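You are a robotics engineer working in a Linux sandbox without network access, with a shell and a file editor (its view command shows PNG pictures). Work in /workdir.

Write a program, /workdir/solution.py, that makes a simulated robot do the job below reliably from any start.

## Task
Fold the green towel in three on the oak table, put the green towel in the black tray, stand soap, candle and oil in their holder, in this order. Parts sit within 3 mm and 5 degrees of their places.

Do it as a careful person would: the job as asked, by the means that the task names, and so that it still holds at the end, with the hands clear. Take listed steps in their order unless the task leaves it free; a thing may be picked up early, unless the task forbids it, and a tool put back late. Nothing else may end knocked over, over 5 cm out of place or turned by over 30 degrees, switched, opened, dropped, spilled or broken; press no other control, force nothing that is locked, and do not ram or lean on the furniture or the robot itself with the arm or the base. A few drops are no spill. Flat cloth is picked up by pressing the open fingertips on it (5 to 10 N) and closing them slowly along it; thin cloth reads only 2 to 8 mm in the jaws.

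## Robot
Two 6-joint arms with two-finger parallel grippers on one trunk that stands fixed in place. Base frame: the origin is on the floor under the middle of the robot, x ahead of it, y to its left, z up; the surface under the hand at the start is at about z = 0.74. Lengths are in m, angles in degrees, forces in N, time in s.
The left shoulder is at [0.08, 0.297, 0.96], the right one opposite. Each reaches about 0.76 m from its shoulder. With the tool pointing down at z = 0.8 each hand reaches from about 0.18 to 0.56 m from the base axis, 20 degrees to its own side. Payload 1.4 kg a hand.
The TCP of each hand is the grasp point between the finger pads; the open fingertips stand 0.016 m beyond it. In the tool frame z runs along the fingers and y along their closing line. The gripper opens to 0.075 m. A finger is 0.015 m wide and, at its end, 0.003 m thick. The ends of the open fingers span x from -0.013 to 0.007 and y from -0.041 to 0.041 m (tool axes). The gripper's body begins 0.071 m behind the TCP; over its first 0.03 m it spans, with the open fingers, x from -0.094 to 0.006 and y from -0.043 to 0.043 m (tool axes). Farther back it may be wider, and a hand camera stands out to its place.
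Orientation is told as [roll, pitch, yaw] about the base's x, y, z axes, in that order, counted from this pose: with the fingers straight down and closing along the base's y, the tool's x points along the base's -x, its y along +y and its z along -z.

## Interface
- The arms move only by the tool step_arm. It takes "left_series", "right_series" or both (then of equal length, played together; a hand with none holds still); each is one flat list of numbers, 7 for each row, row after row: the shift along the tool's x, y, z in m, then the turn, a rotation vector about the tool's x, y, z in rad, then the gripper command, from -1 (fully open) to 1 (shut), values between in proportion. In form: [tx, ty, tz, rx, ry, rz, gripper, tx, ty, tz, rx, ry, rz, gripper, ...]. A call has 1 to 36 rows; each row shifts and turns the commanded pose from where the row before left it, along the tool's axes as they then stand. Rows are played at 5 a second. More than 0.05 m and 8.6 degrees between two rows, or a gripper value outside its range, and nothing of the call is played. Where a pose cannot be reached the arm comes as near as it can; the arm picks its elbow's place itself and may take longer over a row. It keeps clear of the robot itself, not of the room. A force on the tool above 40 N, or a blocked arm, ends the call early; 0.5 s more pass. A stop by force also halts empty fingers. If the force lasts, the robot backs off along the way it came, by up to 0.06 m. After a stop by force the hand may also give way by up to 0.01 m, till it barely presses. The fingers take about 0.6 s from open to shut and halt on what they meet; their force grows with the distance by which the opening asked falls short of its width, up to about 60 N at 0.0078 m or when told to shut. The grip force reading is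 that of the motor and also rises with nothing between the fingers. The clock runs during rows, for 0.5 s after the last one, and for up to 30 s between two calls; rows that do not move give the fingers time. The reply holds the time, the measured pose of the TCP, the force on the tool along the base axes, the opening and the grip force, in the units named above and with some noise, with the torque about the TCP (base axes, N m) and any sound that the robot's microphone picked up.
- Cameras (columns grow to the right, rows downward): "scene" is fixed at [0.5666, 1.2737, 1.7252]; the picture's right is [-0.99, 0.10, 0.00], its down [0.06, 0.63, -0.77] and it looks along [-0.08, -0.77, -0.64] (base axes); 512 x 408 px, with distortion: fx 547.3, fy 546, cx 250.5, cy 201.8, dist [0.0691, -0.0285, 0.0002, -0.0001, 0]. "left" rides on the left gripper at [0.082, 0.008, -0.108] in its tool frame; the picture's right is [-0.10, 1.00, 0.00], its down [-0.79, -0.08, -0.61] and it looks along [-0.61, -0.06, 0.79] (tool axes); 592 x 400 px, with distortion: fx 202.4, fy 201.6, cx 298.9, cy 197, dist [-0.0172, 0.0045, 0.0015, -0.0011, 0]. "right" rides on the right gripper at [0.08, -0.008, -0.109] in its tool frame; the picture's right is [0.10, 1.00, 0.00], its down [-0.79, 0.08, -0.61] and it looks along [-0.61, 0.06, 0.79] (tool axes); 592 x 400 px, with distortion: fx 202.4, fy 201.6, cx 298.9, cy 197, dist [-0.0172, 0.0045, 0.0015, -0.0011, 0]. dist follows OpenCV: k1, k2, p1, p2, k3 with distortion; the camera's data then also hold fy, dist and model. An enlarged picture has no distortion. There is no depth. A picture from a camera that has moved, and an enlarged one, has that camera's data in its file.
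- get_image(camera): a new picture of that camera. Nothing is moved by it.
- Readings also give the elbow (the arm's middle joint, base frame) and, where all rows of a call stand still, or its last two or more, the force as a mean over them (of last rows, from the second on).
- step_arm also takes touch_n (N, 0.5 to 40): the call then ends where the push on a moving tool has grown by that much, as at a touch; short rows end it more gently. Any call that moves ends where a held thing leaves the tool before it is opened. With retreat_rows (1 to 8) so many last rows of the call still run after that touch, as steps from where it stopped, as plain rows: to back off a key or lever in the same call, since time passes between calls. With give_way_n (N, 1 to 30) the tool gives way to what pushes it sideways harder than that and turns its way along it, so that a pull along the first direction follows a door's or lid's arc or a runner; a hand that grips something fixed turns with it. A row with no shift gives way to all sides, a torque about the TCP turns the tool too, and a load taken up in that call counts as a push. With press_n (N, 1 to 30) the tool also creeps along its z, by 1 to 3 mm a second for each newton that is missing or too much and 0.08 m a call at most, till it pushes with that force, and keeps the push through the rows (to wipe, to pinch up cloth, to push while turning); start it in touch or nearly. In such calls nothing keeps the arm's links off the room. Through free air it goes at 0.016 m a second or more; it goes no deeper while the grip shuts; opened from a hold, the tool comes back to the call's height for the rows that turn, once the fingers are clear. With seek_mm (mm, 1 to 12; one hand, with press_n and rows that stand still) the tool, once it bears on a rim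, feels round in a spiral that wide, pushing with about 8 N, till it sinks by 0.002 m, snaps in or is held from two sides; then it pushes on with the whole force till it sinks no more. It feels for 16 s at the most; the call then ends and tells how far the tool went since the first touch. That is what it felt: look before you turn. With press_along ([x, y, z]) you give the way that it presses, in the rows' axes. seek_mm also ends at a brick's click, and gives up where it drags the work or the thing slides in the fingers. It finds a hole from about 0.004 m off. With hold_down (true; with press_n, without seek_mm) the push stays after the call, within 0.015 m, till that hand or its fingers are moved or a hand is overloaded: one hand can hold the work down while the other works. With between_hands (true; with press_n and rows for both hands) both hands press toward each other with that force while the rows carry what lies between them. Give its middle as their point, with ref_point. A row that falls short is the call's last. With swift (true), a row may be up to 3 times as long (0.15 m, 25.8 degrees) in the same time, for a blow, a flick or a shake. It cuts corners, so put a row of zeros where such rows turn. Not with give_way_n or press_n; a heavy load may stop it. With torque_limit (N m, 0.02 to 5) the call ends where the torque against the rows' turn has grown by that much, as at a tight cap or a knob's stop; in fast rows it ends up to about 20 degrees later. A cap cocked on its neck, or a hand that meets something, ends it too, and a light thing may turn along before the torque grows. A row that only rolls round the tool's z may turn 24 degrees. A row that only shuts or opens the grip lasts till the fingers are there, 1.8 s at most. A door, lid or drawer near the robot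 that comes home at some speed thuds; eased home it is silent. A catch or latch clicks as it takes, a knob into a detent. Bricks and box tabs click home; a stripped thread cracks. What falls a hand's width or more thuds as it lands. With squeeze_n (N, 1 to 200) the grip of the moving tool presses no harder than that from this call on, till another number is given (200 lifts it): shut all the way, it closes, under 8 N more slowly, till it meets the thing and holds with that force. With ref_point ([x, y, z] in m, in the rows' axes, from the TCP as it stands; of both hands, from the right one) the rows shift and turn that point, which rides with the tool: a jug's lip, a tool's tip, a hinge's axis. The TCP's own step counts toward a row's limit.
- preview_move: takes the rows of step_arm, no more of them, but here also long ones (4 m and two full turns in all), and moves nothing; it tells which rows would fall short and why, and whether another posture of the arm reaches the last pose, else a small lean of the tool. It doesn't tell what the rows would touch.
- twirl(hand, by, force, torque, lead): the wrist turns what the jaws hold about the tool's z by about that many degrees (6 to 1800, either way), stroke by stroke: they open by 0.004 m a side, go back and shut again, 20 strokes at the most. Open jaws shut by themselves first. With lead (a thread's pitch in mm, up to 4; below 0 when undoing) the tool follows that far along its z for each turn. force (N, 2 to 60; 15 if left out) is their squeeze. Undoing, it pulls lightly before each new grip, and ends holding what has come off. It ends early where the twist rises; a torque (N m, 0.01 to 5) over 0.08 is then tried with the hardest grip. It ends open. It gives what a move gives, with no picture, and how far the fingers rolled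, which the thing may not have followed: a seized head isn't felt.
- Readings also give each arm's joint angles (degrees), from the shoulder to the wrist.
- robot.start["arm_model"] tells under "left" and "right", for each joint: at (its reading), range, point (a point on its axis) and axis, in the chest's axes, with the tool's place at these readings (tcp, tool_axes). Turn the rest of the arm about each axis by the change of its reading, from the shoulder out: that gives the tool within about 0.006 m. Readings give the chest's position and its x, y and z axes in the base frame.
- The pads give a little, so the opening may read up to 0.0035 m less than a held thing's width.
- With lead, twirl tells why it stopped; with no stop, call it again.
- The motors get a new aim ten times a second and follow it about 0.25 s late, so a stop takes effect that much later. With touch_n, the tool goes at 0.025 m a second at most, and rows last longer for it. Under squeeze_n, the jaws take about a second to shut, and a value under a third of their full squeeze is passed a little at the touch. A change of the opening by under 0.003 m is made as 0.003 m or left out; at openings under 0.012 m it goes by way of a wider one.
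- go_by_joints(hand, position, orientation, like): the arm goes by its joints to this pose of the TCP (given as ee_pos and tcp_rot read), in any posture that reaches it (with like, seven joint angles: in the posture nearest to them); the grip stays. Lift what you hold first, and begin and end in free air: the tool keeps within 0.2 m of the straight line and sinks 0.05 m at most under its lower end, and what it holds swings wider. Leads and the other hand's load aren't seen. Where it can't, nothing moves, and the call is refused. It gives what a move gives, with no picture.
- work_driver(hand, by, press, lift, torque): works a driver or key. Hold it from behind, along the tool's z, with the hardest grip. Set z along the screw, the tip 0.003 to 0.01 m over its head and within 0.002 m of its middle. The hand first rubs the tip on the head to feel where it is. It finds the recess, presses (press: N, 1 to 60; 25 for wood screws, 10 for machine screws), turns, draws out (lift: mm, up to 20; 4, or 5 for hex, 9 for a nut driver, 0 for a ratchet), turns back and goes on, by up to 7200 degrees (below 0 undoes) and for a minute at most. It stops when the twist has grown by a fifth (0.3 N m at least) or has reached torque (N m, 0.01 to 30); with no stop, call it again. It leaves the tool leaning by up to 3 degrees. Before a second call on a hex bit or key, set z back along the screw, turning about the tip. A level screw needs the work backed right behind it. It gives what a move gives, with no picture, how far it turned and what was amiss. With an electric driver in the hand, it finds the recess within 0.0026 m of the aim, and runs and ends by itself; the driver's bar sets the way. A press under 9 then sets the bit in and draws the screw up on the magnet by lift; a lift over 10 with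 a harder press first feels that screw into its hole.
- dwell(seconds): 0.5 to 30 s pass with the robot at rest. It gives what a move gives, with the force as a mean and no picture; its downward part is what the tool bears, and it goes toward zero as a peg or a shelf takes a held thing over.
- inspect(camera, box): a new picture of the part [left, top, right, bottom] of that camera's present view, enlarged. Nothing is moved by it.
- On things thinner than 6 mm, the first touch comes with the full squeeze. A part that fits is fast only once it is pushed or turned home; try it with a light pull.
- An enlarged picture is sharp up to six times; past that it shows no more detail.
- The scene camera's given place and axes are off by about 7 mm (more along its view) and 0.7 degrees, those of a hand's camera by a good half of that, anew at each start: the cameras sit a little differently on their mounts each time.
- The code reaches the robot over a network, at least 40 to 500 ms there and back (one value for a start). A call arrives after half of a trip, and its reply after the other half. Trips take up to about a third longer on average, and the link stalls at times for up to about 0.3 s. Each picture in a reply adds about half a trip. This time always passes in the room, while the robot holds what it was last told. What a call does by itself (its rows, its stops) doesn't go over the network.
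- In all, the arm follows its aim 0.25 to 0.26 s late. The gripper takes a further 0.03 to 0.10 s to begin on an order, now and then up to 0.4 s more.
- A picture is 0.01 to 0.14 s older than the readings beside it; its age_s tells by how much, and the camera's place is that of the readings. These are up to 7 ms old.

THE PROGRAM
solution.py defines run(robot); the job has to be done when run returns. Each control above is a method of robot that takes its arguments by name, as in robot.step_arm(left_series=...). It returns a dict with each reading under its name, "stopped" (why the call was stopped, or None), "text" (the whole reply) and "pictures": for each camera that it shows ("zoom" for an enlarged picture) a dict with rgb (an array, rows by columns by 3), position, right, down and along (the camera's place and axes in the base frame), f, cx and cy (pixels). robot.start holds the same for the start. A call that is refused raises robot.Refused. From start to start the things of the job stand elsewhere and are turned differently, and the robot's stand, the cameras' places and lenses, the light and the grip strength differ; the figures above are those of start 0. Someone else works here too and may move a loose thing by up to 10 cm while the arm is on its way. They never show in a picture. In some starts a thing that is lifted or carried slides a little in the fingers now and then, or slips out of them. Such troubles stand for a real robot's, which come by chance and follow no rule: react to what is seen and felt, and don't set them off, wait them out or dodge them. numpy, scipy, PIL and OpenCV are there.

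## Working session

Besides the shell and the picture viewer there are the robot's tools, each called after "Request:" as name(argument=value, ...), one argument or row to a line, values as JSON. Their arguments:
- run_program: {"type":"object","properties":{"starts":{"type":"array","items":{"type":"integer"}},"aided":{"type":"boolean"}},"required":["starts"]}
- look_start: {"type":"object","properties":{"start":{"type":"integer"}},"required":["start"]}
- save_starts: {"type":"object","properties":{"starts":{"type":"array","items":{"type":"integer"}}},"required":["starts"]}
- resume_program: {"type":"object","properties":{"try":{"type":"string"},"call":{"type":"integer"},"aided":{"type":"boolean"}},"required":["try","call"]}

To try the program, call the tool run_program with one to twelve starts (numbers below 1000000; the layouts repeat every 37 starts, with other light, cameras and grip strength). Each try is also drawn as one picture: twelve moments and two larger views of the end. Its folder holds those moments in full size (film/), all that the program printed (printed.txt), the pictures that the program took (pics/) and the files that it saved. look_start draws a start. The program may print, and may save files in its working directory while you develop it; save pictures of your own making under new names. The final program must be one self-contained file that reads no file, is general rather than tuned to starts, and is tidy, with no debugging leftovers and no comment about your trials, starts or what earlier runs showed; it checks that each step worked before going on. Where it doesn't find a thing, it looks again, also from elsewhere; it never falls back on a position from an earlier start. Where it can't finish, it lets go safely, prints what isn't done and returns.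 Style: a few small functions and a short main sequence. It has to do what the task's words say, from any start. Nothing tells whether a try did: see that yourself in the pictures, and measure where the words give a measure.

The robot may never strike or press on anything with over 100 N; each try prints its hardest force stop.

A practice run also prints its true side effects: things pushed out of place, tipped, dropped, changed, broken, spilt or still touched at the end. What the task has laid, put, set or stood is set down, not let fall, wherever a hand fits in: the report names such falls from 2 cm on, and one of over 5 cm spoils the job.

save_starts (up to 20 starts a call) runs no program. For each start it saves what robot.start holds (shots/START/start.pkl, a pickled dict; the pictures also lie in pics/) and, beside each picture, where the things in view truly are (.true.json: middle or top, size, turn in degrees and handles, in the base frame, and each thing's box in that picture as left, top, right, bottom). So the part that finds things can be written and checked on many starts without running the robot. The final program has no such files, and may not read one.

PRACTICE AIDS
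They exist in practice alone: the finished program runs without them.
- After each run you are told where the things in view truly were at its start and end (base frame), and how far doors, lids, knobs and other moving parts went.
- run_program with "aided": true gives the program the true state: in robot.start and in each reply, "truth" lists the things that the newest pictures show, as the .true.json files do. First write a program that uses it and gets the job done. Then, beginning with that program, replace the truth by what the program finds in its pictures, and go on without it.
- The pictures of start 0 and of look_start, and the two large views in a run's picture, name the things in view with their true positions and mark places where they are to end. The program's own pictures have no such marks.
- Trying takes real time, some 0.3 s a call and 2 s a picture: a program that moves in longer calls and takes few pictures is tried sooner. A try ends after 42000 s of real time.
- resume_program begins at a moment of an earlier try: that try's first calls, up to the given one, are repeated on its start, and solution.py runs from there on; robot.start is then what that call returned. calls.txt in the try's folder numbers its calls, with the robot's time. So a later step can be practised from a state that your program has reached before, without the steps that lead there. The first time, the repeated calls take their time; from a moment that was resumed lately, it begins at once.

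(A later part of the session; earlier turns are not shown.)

```bash
cd /workdir; for s in 2 14 4 6; do echo "=== $s"; grep -E '^(LAY|NOLAY|FAILED|examine|ASIDE|PLAN|SEATED|tap|load|RESULT)' runs/055_start$s/log.txt | cut -c1-220; done
```

```text
=== 2
LAY oil [0.34 0.02] [ 0.94  0.34 -0.  ]
FAILED the oil is not to be seen ['do_item', 'find_items', 'survey', 'find']
examine soap 1.34 [0. 0. 1.] [ 1.6  1.9  0.  -0.3]
examine candle 1.46 [0. 0. 1.] [-0.6  1.1  0.5  0. ]
examine oil 0.92 [0.97 0.23 0.  ] [-1.6  0.8  0.5 -0. ]
PLAN soap left tilt 0 0.018 0.44
load 0.23 1
FAILED the soap has slid in the fingers ['do_item', 'stand_in_holder']
examine soap 1.34 [0. 0. 1.] [ 1.8  2.5  0.  -0.5]
examine candle 1.46 [0. 0. 1.] [-0.8  0.9  0.5  0. ]
examine oil 0.91 [0.97 0.23 0.  ] [-1.5  0.9  0.5 -0. ]
PLAN soap left tilt 0 0.018 0.44
load 0.86 0
tap [ 0.5 -0.3 18.8] [-0.5 -0.8  1.1]
SEATED left 0.99 ('soap', ([1., 0.]), (0.016), (0.0))
FAILED the oil is not to be seen ['do_item', 'find_items', 'survey', 'find']
examine candle 1.46 [0. 0. 1.] [-0.7  1.   0.5  0. ]
examine oil 0.91 [0.97 0.23 0.  ] [-1.6  1.   0.5 -0. ]
PLAN candle left tilt 0 0.046 0.63
load 0.76 0
tap [ 1.2 -0.4 20.4] [ 0.  -0.5  0.1]
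SEATED left 1.0 ('candle', ([ 0.2, -0.6]), (0.0155), (-34.0))
FAILED the oil is not to be seen ['do_item', 'find_items', 'survey', 'find']
examine oil 0.92 [0.97 0.23 0.  ] [-1.5  1.1  0.5 -0. ]
ASIDE oil left [0.288 0.007] [0.37 0.05] tilt 0
ASIDE oil left [0.37 0.05] [0.34 0.02] tilt 45
PLAN oil left tilt 10 0.033 0.88
FAILED the oil is not where it was ['do_item', 'stand_in_holder', 'pick']
examine oil 0.48 [-0.51 -0.46  0.72] [-10.9 -37.2  15.2  -0. ]
FAILED the oil cannot be made out ['do_item', 'find_items', 'examine']
examine oil 0.48 [-0.52 -0.45  0.73] [-10.4 -35.2  13.5   0. ]
FAILED the oil cannot be made out ['do_item', 'find_items', 'examine']
examine oil 0.45 [0.94 0.34 0.  ] [-25.1 -35.9   0.5  -0. ]
FAILED the oil cannot be made out ['do_item', 'find_items', 'examine']
RESULT [('soap', ([1., 0.]), (0.016), (0.0)), ('candle', ([ 0.2, -0.6]), (0.0155), (-34.0)), ('oil', ([-253.9, -161. ]), (-0.026), (-5.0))]
=== 14
LAY oil [ 0.28 -0.07] [ 0.94  0.34 -0.  ]
FAILED the oil is not to be seen ['do_item', 'find_items', 'survey', 'find']
examine soap 1.31 [0. 0. 1.] [ 0.1 -0.2  0.  -0.9]
examine candle 1.47 [0. 0. 1.] [ 0.8 -0.5  0.5  0. ]
examine oil 1.04 [0.92 0.38 0.  ] [1.6 2.2 0.5 0. ]
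PLAN soap right tilt 5 0.018 0.65
load 0.68 0
tap [ 0.5  0.3 18.7] [-0.  -0.8  0. ]
SEATED right 0.94 ('soap', ([ 1.4, -0.4]), (0.016), (-1.0))
FAILED the oil is not to be seen ['do_item', 'find_items', 'survey', 'find']
examine candle 1.47 [0. 0. 1.] [ 0.7 -0.4  0.5  0. ]
examine oil 1.06 [0.92 0.38 0.  ] [1.7 2.1 0.5 0. ]
PLAN candle right tilt 5 0.046 0.67
load 0.6 0
tap [-0.1  0.3 19.5] [ 0.9 -0.3  0.6]
SEATED right 0.99 ('candle', ([1.6, 0.3]), (0.0155), (-29.0))
FAILED the oil is not to be seen ['do_item', 'find_items', 'survey', 'find']
examine oil 1.07 [0.92 0.38 0.  ] [1.7 2.  0.5 0. ]
ASIDE oil right [ 0.243 -0.085] [ 0.379 -0.064] tilt 0
ASIDE oil right [ 0.378 -0.067] [ 0.4 -0.1] tilt 45
PLAN oil left tilt 20 0.033 0.9
FAILED the oil is not where it was ['do_item', 'stand_in_holder', 'pick']
examine oil 0.88 [ 1.   -0.07 -0.07] [ 0.9 -0.2 -0.4  0. ]
ASIDE oil right [ 0.378 -0.098] [ 0.379 -0.064] tilt 0
ASIDE oil right [ 0.378 -0.064] [ 0.4 -0.1] tilt 45
PLAN oil left tilt 20 0.033 1.0
FAILED the oil is not where it was ['do_item', 'stand_in_holder', 'pick']
examine oil 0.82 [ 1.   -0.05 -0.06] [ 0.9  0.1 -0.7 -0. ]
ASIDE oil right [ 0.383 -0.099] [ 0.379 -0.064] tilt 0
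ASIDE oil right [ 0.378 -0.064] [ 0.4 -0.1] tilt 45
PLAN oil left tilt 20 0.033 0.92
FAILED the oil is not where it was ['do_item', 'stand_in_holder', 'pick']
examine oil 0.98 [ 1.   -0.05  0.  ] [-0.6 -0.1  0.5 -0. ]
ASIDE oil right [ 0.389 -0.093] [ 0.379 -0.064] tilt 0
ASIDE oil right [ 0.377 -0.065] [ 0.4 -0.1] tilt 45
PLAN oil left tilt 20 0.033 1.02
FAILED the oil is not where it was ['do_item', 'stand_in_holder', 'pick']
RESULT [('soap', ([ 1.4, -0.4]), (0.016), (-1.0)), ('candle', ([1.6, 0.3]), (0.0155), (-29.0)), ('oil', ([-185.5,   -9.1]), (-0.026), (-4.0))]
=== 4
LAY candle [0.37 0.05] [-0.34  0.94 -0.  ]
PLAN soap left tilt 35 0.018 2.19
load 0.89 0
tap [-0.3 -0.4 19.2] [-0.2 -0.9  7.7]
tap [ 0.7  1.4 19.7] [ 2.9 -1.6 -1.6]
SEATED left 0.94 ('soap', ([-0.3, -0.2]), (0.016), (-1.0))
PLAN candle left tilt 50 0.046 3.76
load 0.51 1
tap [ 1.8 -0.7 21.3] [ 5.3 -3.9  8.5]
tap [-2.7  3.7 18.9] [-0.6  0.4  2.6]
SEATED left 0.85 ('candle', ([-14.1,   1. ]), (0.0195), (12.0))
ASIDE oil left [0.226 0.203] [0.37 0.05] tilt 0
PLAN oil left tilt 30 0.033 1.87
load 0.89 0
tap [ 0.3  0.3 18.8] [-0.2 -0.9 -1.5]
SEATED left 0.99 ('oil', ([-0.6,  0.5]), (0.016), (-49.0))
RESULT [('soap', ([-0.3, -0.2]), (0.016), (-1.0)), ('candle', ([-14.1,   1. ]), (0.0195), (12.0)), ('oil', ([-0.6,  0.5]), (0.016), (-49.0))]
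=== 6
LAY soap [0.4  0.44] [-0.94 -0.34 -0.  ]
FAILED the soap is not to be seen ['do_item', 'find_items', 'survey', 'find']
examine soap 1.35 [-0.34  0.94  0.  ] [  0.3   0.4   0.  -89.5]
examine candle 1.47 [0. 0. 1.] [ 0.1  1.   0.5 -0. ]
examine oil 1.28 [0. 0. 1.] [1.5 0.5 0.  0. ]
ASIDE soap left [0.418 0.416] [0.4  0.44] tilt 50
FAILED a move was stopped: stopped in row 2 (left hand): the force on the tool passed its limit at 42 N (the readings are from after the stop); the commanded pose is now the measured one ['do_item', 'stand_in_holder', 'p
examine soap 1.35 [0.93 0.36 0.  ] [ 0.3  1.   0.  -0.4]
examine candle 1.47 [0. 0. 1.] [ 0.1  0.7  0.5 -0. ]
examine oil 1.27 [0. 0. 1.] [1.5 0.9 0.  0. ]
ASIDE soap left [0.445 0.446] [0.389 0.468] tilt 5
ASIDE soap left [0.389 0.468] [0.4  0.44] tilt 55
PLAN soap left tilt 0 0.018 0.4
load 0.77 0
tap [-0.4 -0.3 19.1] [ 0.6 -1.3 -0.5]
SEATED left 0.99 ('soap', ([-1.,  0.]), (0.016), (1.0))
PLAN candle left tilt 10 0.046 0.59
load 0.57 0
tap [ 0.3  0.3 18.6] [ 0.5 -0.4 -2.7]
SEATED left 0.99 ('candle', ([-0.7, -0.2]), (0.0155), (69.0))
PLAN oil left tilt 0 0.033 0.27
load 0.62 0
tap [-0.  -0.1 19.1] [ 0.2 -0.4 -0.9]
SEATED left 1.0 ('oil', ([-0.9, -0.5]), (0.016), (34.0))
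RESULT [('soap', ([-1.,  0.]), (0.016), (1.0)), ('candle', ([-0.7, -0.2]), (0.0155), (69.0)), ('oil', ([-0.9, -0.5]), (0.016), (34.0))]
```

```bash
cd /workdir; wc dev/p*.py; cat dev/p8_items.py dev/p9_main.py
```

```text
   275   1537  10966 dev/p0_core.py
   286   1743  14120 dev/p1_arm.py
   255   1706  13507 dev/p2_things.py
   130    813   6848 dev/p3_calib.py
   171    922   7703 dev/p4_cell.py
   396   2491  20076 dev/p5_towel.py
    38    302   2031 dev/p6_lane.py
   274   1928  14790 dev/p7_fold.py
   348   2190  17202 dev/p8_items.py
    87    378   3552 dev/p9_main.py
    11     49    884 dev/pics.py
  2271  14059 111679 total


# ---------------------------------------------------------------- handling the items

GRIP_HEIGHT = {"soap": 0.042, "candle": 0.04, "oil": 0.044}
RING_WIDTH = {"candle": 0.053, "oil": 0.04}
LIFT, SQUEEZE = 0.07, 30
Hold = namedtuple("Hold", "cost T width")
Transfer = namedtuple("Transfer", "cost arm pick place")


def strain(arm, T, opening, obstacles):
    """How awkward a pose is for picking or placing; infinite if it is out of reach or too near to something."""
    if abs(T[2, 1]) > 0.5 or T[2, 2] > -0.4 or not (arm.reaches(T, 7) and arm.reaches(shifted(T, LIFT * UP), 5)):
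        return np.inf
    gap = min(clearance(T, opening, obstacles), lowest_point(T) - TABLE + 0.003)
    if gap < 0.004:
        return np.inf
    q, slack = joints_for(arm.shoulder, T)
    return 3 * (1 + T[2, 2] + abs(T[2, 1])) + max(0, 1 - gap / 0.015) + max(0, 1 - slack / 25) + 0.05 * abs(q[5])


def blocks_view(T, point, obstacles):
    """Whether something stands between a hand's camera and a point."""
    sight = np.linspace(point, apply(T, CAMERA_PLACE), 12)[3:]
    return distance.cdist(sight, obstacles).min() < 0.012


def best_holds(cell, arm, item, T, spare):
    """For each kind of grip, the least awkward hold on an item in some pose, with the jaws so much wider than it."""
    holds, obstacles = {}, cell.obstacles(item)
    obstacles = obstacles[np.argsort(np.linalg.norm(obstacles - T[:3, 3], axis=1))[:700]]
    for yaw, tilt in product(range(0, 360, 90 if item.name == "soap" else 15), range(-90, 140, 5)):
        back = (0.011 if item.name == "soap" else 0.008) * (abs(tilt) > 40)
        grip = pose(GRIP_HEIGHT[item.name] * UP, tool(rad(yaw), rad(tilt))) @ pose(-back * UP)
        width = item.size[1 if yaw % 180 == 0 else 0]
        cost = strain(arm, T @ grip, min(width + spare, WIDEST), obstacles) + 0.7 * (width > 0.05) - min(tilt, 0) / 30
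        if cost < holds.get((tilt, width), [np.inf])[0]:
            cost += 0.4 * blocks_view(T @ grip, T[:3, 3], obstacles)
            holds[tilt, width] = min(holds.get((tilt, width), (np.inf,)), Hold(cost, T @ grip, width), key=lambda hold: hold[0])
    return holds


def best_transfer(cell, item, start, goal):
    """The best way to take an item from one pose to another with one grip; None if there is none."""
    choices = []
    for arm in cell.arms:
        if max(norm(T[:3, 3] - arm.shoulder) for T in (start, goal)) < 0.8:
            picks, places = best_holds(cell, arm, item, start, 0.025), best_holds(cell, arm, item, goal, 0.012)
            choices += [Transfer(picks[kind].cost + 1.5 * places[kind].cost, arm, picks[kind], places[kind])
                        for kind in picks if kind in places]
    return min(choices, key=lambda transfer: transfer.cost, default=None)


def seat_of(cell, item):
    return cell.holder.T @ pose([*SEATS[item.name], PLATE])


def free_places(cell, item, keep_lane_free):
    """Places on the table with room for an item, the handiest first."""
    places = plan_grid(pose([0.4, 0.2, TABLE]), 0.6, 0.03).reshape(-1, 3)
    room = np.minimum(distance.cdist(places[:, :2], np.vstack([cell.obstacles(item), cell.heap])[:, :2]).min(1),
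                      -outside(cell.table.T, TABLE_SIZE, places))
    depth = keep_lane_free * np.maximum(intrusion(cell, cell.lane, places) + 0.003, 0)
    good = (room > (item.size[0] / 2 + 0.02 if stands(item) else 0.07)) & (outside(cell.tray.T, TRAY_SIZE, places) > 0) & (depth < 0.05)
    reach = np.min([np.linalg.norm((places - arm.shoulder)[:, :2], axis=1) for arm in cell.arms], axis=0)
    cost = np.linalg.norm(places - item.middle, axis=1) + 2 * np.abs(reach - 0.4) - 5 * np.minimum(room, 0.085) + 40 * depth
    return [places[i] for i in np.argsort(cost) if good[i] and 0.2 < reach[i] < 0.6][:25]


def way_aside(cell, item, keep_lane_free):
    """A transfer that stands an item on a free place, if possible one from which it can go on to its seat."""
    transfers = []
    for place, yaw in product(free_places(cell, item, keep_lane_free), rad(range(0, 180 if item.name == "soap" else 1, 45))):
        T = upright(place, cell.left.bearing(place) + yaw)
        transfer = best_transfer(cell, item, item.T, T)
        if transfer and best_transfer(cell, item, T, seat_of(cell, item)):
            return transfer
        transfers += [transfer] if transfer else []
        if keep_lane_free and len(transfers) > 11:
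            break
    return transfers[0] if transfers else None


def way_round(cell, item):
    """A transfer that lays a fallen item down so that it can be stood up from there."""
    for place, arm, side in product(free_places(cell, item, False), cell.arms, (-1, 1)):
        yaw = arm.bearing(place) + side * np.pi / 2
        if best_transfer(cell, item, lying(item, place, yaw), upright(place, yaw + np.pi / 2)):
            transfer = best_transfer(cell, item, item.T, lying(item, place, yaw))
            if transfer:
                return transfer
    return None


def grasp(arm, T, width):
    """Go down to a hold and close the jaws on something of a known width."""
    move({arm: [shifted(T, rise * UP) for rise in (0.035, 0.005)]}, step=0.02)
    settle(arm, T, 0.0015)
    if norm((arm.T - T)[:3, 3]) > 0.007:
        raise Failed("the hand does not get down to its hold")
    play({arm: [(arm.read, 0)] * 3}, squeeze_n=SQUEEZE)
    if abs(arm.width - width) > 0.006:
        raise Failed("the fingers close on something else or on nothing")


def pick(cell, item, transfer):
    """Look at an item from just above its hold, and take it; returns its pose in the hand."""
    arm, hold, before = transfer.arm, transfer.pick, item.T
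    grip, arm.opening = inverse(before) @ hold.T, WIDEST
    park(arm.other)
    travel({arm: shifted(hold.T, LIFT * UP)}, rest=2)
    view = close_view(cell, arm, item)
    share = sharpen(item, view)
    show_fit(view, [item], 'pick'); log('pick', round(share, 2), (1000 * (item.T - before)[:2, 3]).round(1)); dump(cell, 'pick', view, item) #D
    if share < 0.45 or norm((item.T - before)[:3, 3]) > 0.015:
        raise Failed(f"the {item.name} is not where it was")
    if item.name != "soap" and item.T[2, 2] > 0.5:
        item.T = pose(item.T[:3, 3], before[:3, :3])
    arm.opening = min(hold.width + 0.025, WIDEST)
    grasp(arm, item.T @ grip, hold.width)
    held = inverse(arm.T) @ item.T
    return shifted(held, [0, -apply(held, GRIP_HEIGHT[item.name] * UP)[1], 0])


def bring(cell, arm, item, held, T):
    """Carry a held item to a pose, low over the table and rising over what is in the way."""
    obstacles = np.vstack([cell.obstacles(item), cell.heap])

    def lifted(U):
        for rise in np.arange(0, 0.2, 0.01):
            V = shifted(U, rise * UP)
            load = apply(V @ held, item.own_skin)
            if (min(load[:, 2].min(), lowest_point(V)) > TABLE + 0.018 and clearance(V, arm.width, obstacles) > 0.012
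                    and distance.cdist(load * [1, 1, 0.6], obstacles * [1, 1, 0.6]).min() > 0.018):
                break
        return V

    goal = T @ inverse(held)
    ends = lifted(shifted(arm.T, 0.02 * UP)), lifted(goal)
    stations = [lifted(arm.eased(U)) for U in arm.arc(ends[1], ends[0], 24)]
    heights = ndimage.maximum_filter1d([U[2, 3] for U in [ends[0]] + stations], 3)
    stations = [arm.raised(shifted(U, (z - U[2, 3]) * UP), TABLE) for U, z in zip([ends[0]] + stations, heights)]
    move({arm: stations + [goal]}, step=0.025, rest=2)
    item.T = arm.T @ held


def has_slid(cell, item, before, after):
    """Whether the edges of a held item have shifted between two views from the hand that holds it."""
    shown = ~(after.hidden | hidden_by_items(cell, item, after, 0.008))
    where = after.cover(item.points, 2) & shown
    old, new = (shown * np.minimum(np.linalg.norm(np.gradient(np.log(cv2.merge(view.smooth) + 0.05), axis=(0, 1)), axis=(0, 3)), 0.12)
                for view in (before, after))
    likeness, shift = max((np.corrcoef(old[where], np.roll(new, rows, 0)[where])[0, 1], rows) for rows in range(-12, 13))
    log('load', round(likeness, 2), shift); shot(np.hstack([img8(v.rgb * (0.5 + 0.5 * shown[..., None]))[100:320, 220:380] for v in (before, after)]), 'held') #D
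    return likeness < 0.3 or abs(shift) > 2


def look_at_holder(cell, arm):
    """Make sure with a hand's camera, or else the scene camera, that the holder is where it was, and make its pose more exact."""
    before = cell.holder.T
    for camera in (arm, cell.scene):
        view = close_view(cell, camera, cell.holder, 0.02)
        likeness = fit_holder(cell.holder, view, (0.003, 0.003, 0.003 * (camera is arm), 0.02))
        show_fit(view, [cell.holder], 'seat'); log('holder', round(likeness, 2), (1000 * (cell.holder.T - before)[:3, 3]).round(1), camera.name, 'true', true_error(cell, cell.holder)); dump(cell, 'seat', view, cell.holder) #D
        if likeness > 0.5:
            cell.holder.T = blend(before, cell.holder.T, 0.7 if camera is arm else 1)
            return
        cell.holder.T = before
    raise Failed("the holder is not where it was")


def likeliest_offset(misses):
    """Where the seat most likely is, given the offsets at which an item has landed on its rim."""
    spots = plan_grid(pose(0), 0.008, 0.0005).reshape(-1, 3)
    chance = np.exp(-(spots ** 2).sum(1) / 0.004 ** 2)
    for miss in misses:
        chance *= 1 - 0.9 * np.exp(-((spots - at(miss, 0)) ** 2).sum(1) / 0.0016 ** 2)
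    return spots[np.argmax(chance)]


def tap(arm, T):
    """Press a held item down toward a pose, with a wiggle if it catches halfway; returns where it ends, from that pose."""
    press([arm], 4, [0] * 15)
    if 0.003 < (arm.T - T)[2, 3] < 0.007:
        press([arm], 6, [0] * 12, wiggle=0.002)
        log('wiggled') #D
    return (arm.T - T)[:3, 3]


def feel_in(arm, T):
    """Lower a held item into a pose; where it lands on the rim, lift it and try a little to the side."""
    aim, drift, ends = np.zeros(3), np.zeros(3), []
    for _ in range(20):
        settle(arm, shifted(T, at(aim - drift, 0.019)), 0.0007)
        above = (arm.T - T)[:3, 3]
        ends.append(tap(arm, T))
        log('tap', (1000 * above).round(1), (1000 * ends[-1]).round(1)) #D
        floor = max(0.0035, max(end[2] for end in ends) - 0.0085)
        if ends[-1][2] < floor:
            return
        aim = next((end for end in ends[-3:] if end[2] < floor), likeliest_offset(ends))
        drift += (ends[-1] - above - drift) / min(len(ends) + 0.3, 3)
        move({arm: [shifted(arm.T, 0.016 * UP)]}, step=0.01)
    raise Failed("the item does not go into its seat")


def release(arm):
    set_jaws([arm], min(arm.width + 0.012, WIDEST), 3, squeeze_n=200)
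    move({arm: [shifted(arm.T, 0.02 * UP), arm.raised(shifted(arm.T, LIFT * UP), TABLE)]}, step=0.02)


def set_on_table(cell, arm, item, held, T):
    bring(cell, arm, item, held, shifted(T, 0.02 * UP))
    press([arm], 3, [0] * 22)
    item.T = pose(at(apply(arm.T, held[:3, 3]), T[2, 3]), T[:3, :3])
    release(arm)


def set_aside(cell, item, keep_lane_free):
    transfer = way_aside(cell, item, keep_lane_free) or not stands(item) and way_round(cell, item)
    if not transfer:
        raise Failed(f"the {item.name} is out of reach")
    goal = transfer.place.T @ inverse(transfer.pick.T) @ item.T
    log('ASIDE', item.name, transfer.arm.name, item.T[:2, 3], goal[:2, 3], 'tilt', round(np.degrees(np.arccos(-transfer.place.T[2, 2])))) #D
    set_on_table(cell, transfer.arm, item, pick(cell, item, transfer), goal)


def is_seen(cell, camera, item):
    view = close_view(cell, camera, item)
    show_fit(view, [item], 'placed'); log('SEATED', camera.name, round(top_shows(item, view), 2), true_in_holder(cell, item)); dump(cell, 'placed', view, item) #D
    return top_shows(item, view) > 0.6


def prepare_transfer(cell, item):
    """Set an item down elsewhere, if need be, till one grip takes it to its seat; returns that transfer."""
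    for _ in range(4):
        transfer = stands(item) and best_transfer(cell, item, item.T, seat_of(cell, item))
        if transfer:
            return transfer
        set_aside(cell, item, False)
    raise Failed(f"the {item.name} cannot be brought to its seat")


def stand_in_holder(cell, item):
    transfer = prepare_transfer(cell, item)
    arm, origin = transfer.arm, item.T
    log('PLAN', item.name, arm.name, 'tilt', round(np.degrees(np.arccos(-transfer.place.T[2, 2]))), transfer.place.width, round(transfer.cost, 2)) #D
    place = inverse(cell.holder.T) @ transfer.place.T @ inverse(transfer.pick.T) @ item.T
    held, first_view = pick(cell, item, transfer), arm.look()
    try:
        bring(cell, arm, item, held, shifted(cell.holder.T @ place, 0.04 * UP))
        if has_slid(cell, item, first_view, arm.look()):
            held = held @ pose(-0.012 * UP)
            raise Failed(f"the {item.name} has slid in the fingers")
        look_at_holder(cell, arm)
        feel_in(arm, cell.holder.T @ place @ inverse(held))
    except Failed:
        if abs(arm.width - transfer.pick.width) < 0.006:
            set_on_table(cell, arm, item, held, origin)
        raise
    release(arm)
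    item.T = cell.holder.T @ place
    seen = is_seen(cell, arm, item)
    park(arm)
    if not (seen or is_seen(cell, cell.scene, item)):
        raise Failed(f"the {item.name} does not stand in its seat")
    cell.seated[item] = place


def seating_strain(cell, T):
    """How awkward the worst seat is to fill, with the holder in some pose."""
    poses, costs = {thing: thing.T for thing in cell.things.values()}, []
    cell.holder.T = T
    for item in cell.items:
        item.T = seat_of(cell, item)
        costs.append(min([hold.cost for arm in cell.arms for hold in best_holds(cell, arm, item, item.T, 0.012).values()] + [9]))
    for thing in poses:
        thing.T = poses[thing]
    return norm(np.square(costs)) ** 0.5


def make_room(cell, points):
    """Set aside the items that stand near some points."""
    cell.heap = points[points[:, 2] < TABLE + 0.1]
    try:
        for item in cell.items:
            if distance.cdist(item.skin, points).min() < 0.015:
                set_aside(cell, item, False)
    finally:
        cell.heap = points[:0]


def handy_pose(cell, arm):
    """Where the holder is best filled: where it stood, unless its seats are at the very end of the reach there."""
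    home = cell.homes.get(cell.holder, cell.holder.T)
    log('STRAIN', round(seating_strain(cell, home), 2)) #D
    if seating_strain(cell, home) < 2.8:
        return home
    poses = (shifted(home, -way * heading(arm.bearing(home[:3, 3]))) @ upright(0, yaw) for way in (0.04, 0.13) for yaw in rad((0, 20, -20)))
    return min(poses, key=lambda T: seating_strain(cell, T) + 30 * norm((T - home)[:3, 3]))


def draw_holder_near(cell):
    """Take the holder by a ring and slide it to where it is best filled, if it does not stand there."""
    holder, arm = cell.holder, nearest_arm(cell, cell.holder.middle)
    name = min(RING_WIDTH, key=lambda name: norm(apply(holder.T, [*SEATS[name], 0]) - arm.shoulder))
    T, goal = arm.leaning(apply(holder.T, [*SEATS[name], PLATE + 0.008]), slack=10), handy_pose(cell, arm)
    if T is None or norm((goal - holder.T)[:3, 3]) < 0.02:
        return
    cell.homes.setdefault(holder, holder.T)
    grip = inverse(holder.T) @ T
    make_room(cell, np.vstack([apply(goal, holder.own_skin), apply(goal @ grip, ENVELOPE), apply(T, ENVELOPE)]))
    arm.opening = RING_WIDTH[name] + 0.012
    travel({arm: shifted(T, 0.05 * UP)}, rest=2)
    look_at_holder(cell, arm)
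    grasp(arm, holder.T @ grip, RING_WIDTH[name])
    handshot(arm, 'ring') #D
    move({arm: [pose(at(goal[:3, 3], holder.T[2, 3]), goal[:3, :3]) @ grip]}, step=0.008, rest=2)
    release(arm)
    survey(cell, [holder])
    log('DRAWN', (goal - cell.homes[holder])[:2, 3], (holder.T - goal)[:2, 3], np.degrees(turn_between(goal, holder.T))[2], round(seating_strain(cell, holder.T), 2)) #D
    if norm((goal - holder.T)[:3, 3]) > 0.02:
        raise Failed("the holder has not come along")


def examine(cell, item):
    """Find an item by its colour, and see from close by whether it stands or has fallen over, and how."""
    before = item.middle
    survey(cell, [item], 0)
    arm, views = nearest_arm(cell, item.middle), [close_view(cell, cell.scene, item, 0.06)]
    look_down(arm, item.middle, 0.2)
    views.insert(0, close_view(cell, arm, item, 0.06))
    fit = fit_fallen(item, views, unit(at(item.middle - before, 0)))
    [(show_fit(v, [item], 'examine'), dump(cell, 'examine', v, item)) for v in views]; log('examine', item.name, round(fit, 2), item.T[:3, 2].round(2), true_error(cell, item)) #D
    if fit < 0.6:
        raise Failed(f"the {item.name} cannot be made out")


def find_items(cell, closely):
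    """Find the holder and the items that are not in it yet; after trouble, look at those from close by."""
    loose = [item for item in cell.items if item not in cell.seated]
    for item in loose if closely else ():
        examine(cell, item)
    survey(cell, ([] if closely else loose) + [cell.holder])
    log('SURVEY', true_error(cell, cell.holder)) #D
    for item, place in cell.seated.items():
        item.T = cell.holder.T @ place


# ---------------------------------------------------------------- the job

def clear_lane(cell, again):
    """Choose where to fold, and set the items that stand there aside."""
    if again:
        find_items(cell, True)
    plan = find_towel(cell)
    cell.lane, cell.heap = choose_lane(cell), plan.grid[::6, ::6][plan.mask[::6, ::6]] + 0.04 * UP
    log('LANE', cell.lane[:2, 3], round(np.degrees(azimuth(cell.lane[:3, 0])))) #D
    for item in sorted(cell.items, key=lambda item: -item.middle[1]):
        if intrusion(cell, cell.lane, item.middle) > 0:
            set_aside(cell, item, True)
    cell.heap = cell.heap[:0]
    save_state(cell, 'clear') #D


def do_towel(cell, again):
    """Fold the towel, unless it still lies folded from the last try, and put it in the tray."""
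    try:
        plan = find_towel(cell) if cell.folded else None
        cell.folded = cell.folded and is_folded(plan) and outside(cell.tray.T, TRAY_SIZE, plan.outline).min() > 0
        T = plan.box[0] if cell.folded else fold_towel(cell)
        cell.folded = True
        cell.extra['pack'] = T; save_state(cell, 'pack') #D
        draw_tray_out(cell)
        lay_in_tray(cell, lift_folded(cell, T))
        if not lies_in_tray(cell):
            raise Failed("the towel does not lie folded in the tray")
    except Failed:
        log('TROUBLE', sys.exc_info()[1]); corners(cell, 'fail', [0.45, 0, 0.8], 0.5) #D
        put_down(cell)
        raise


def do_item(cell, again):
    """Stand the next of the items in the holder."""
    find_items(cell, again)
    if not cell.seated:
        draw_holder_near(cell)
    stand_in_holder(cell, cell.items[len(cell.seated)])


def put_back(cell, again):
    """Push the tray and the holder back to where they stood, if they have been slid far from there."""
    def is_away(thing):
        park(*cell.arms)
        if thing is cell.tray:
            tray_has_moved(cell)
        else:
            survey(cell, [thing])
        log('AWAY', thing.name, (thing.T - cell.homes[thing])[:2, 3], np.degrees(turn_between(thing.T, cell.homes[thing]))[2], true_error(cell, thing)) #D
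        return norm((thing.T - cell.homes[thing])[:2, 3]) > 0.044 or norm(turn_between(thing.T, cell.homes[thing])) > rad(27)

    for thing in filter(is_away, cell.homes):
        shove(cell, thing, cell.homes[thing])
        if is_away(thing):
            raise Failed(f"the {thing.name} is not back in its place")


def persist(cell, step, tries):
    """Try a step till it works, opening the hands after each failure; returns whether it has worked."""
    for attempt in range(tries):
        try:
            step(cell, attempt > 0)
            return True
        except Failed as trouble:
            print("Trouble:", trouble)
            log('FAILED', trouble, [x.name for x in traceback.extract_tb(trouble.__traceback__)][1:]) #D
            set_jaws(cell.arms, WIDEST, squeeze_n=200)
            save_state(cell, 'fail') #D
    return False


def run(robot):
    cell = Cell(robot)
    steps = [(get_bearings, 3, "find the things"), (clear_lane, 5, "make room for the towel"),
             (do_towel, 8, "fold the towel in three and put it in the tray"),
             *((do_item, 6, f"stand the {name} in the holder") for name in ITEMS)]
    while steps and persist(cell, *steps[0][:2]):
        steps.pop(0)
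    if not persist(cell, put_back, 3):
        print("Not done: put back what was slid aside")
    persist(cell, lambda cell, again: park(*cell.arms), 2)
    for _, _, words in steps:
        print("Not done:", words)
```

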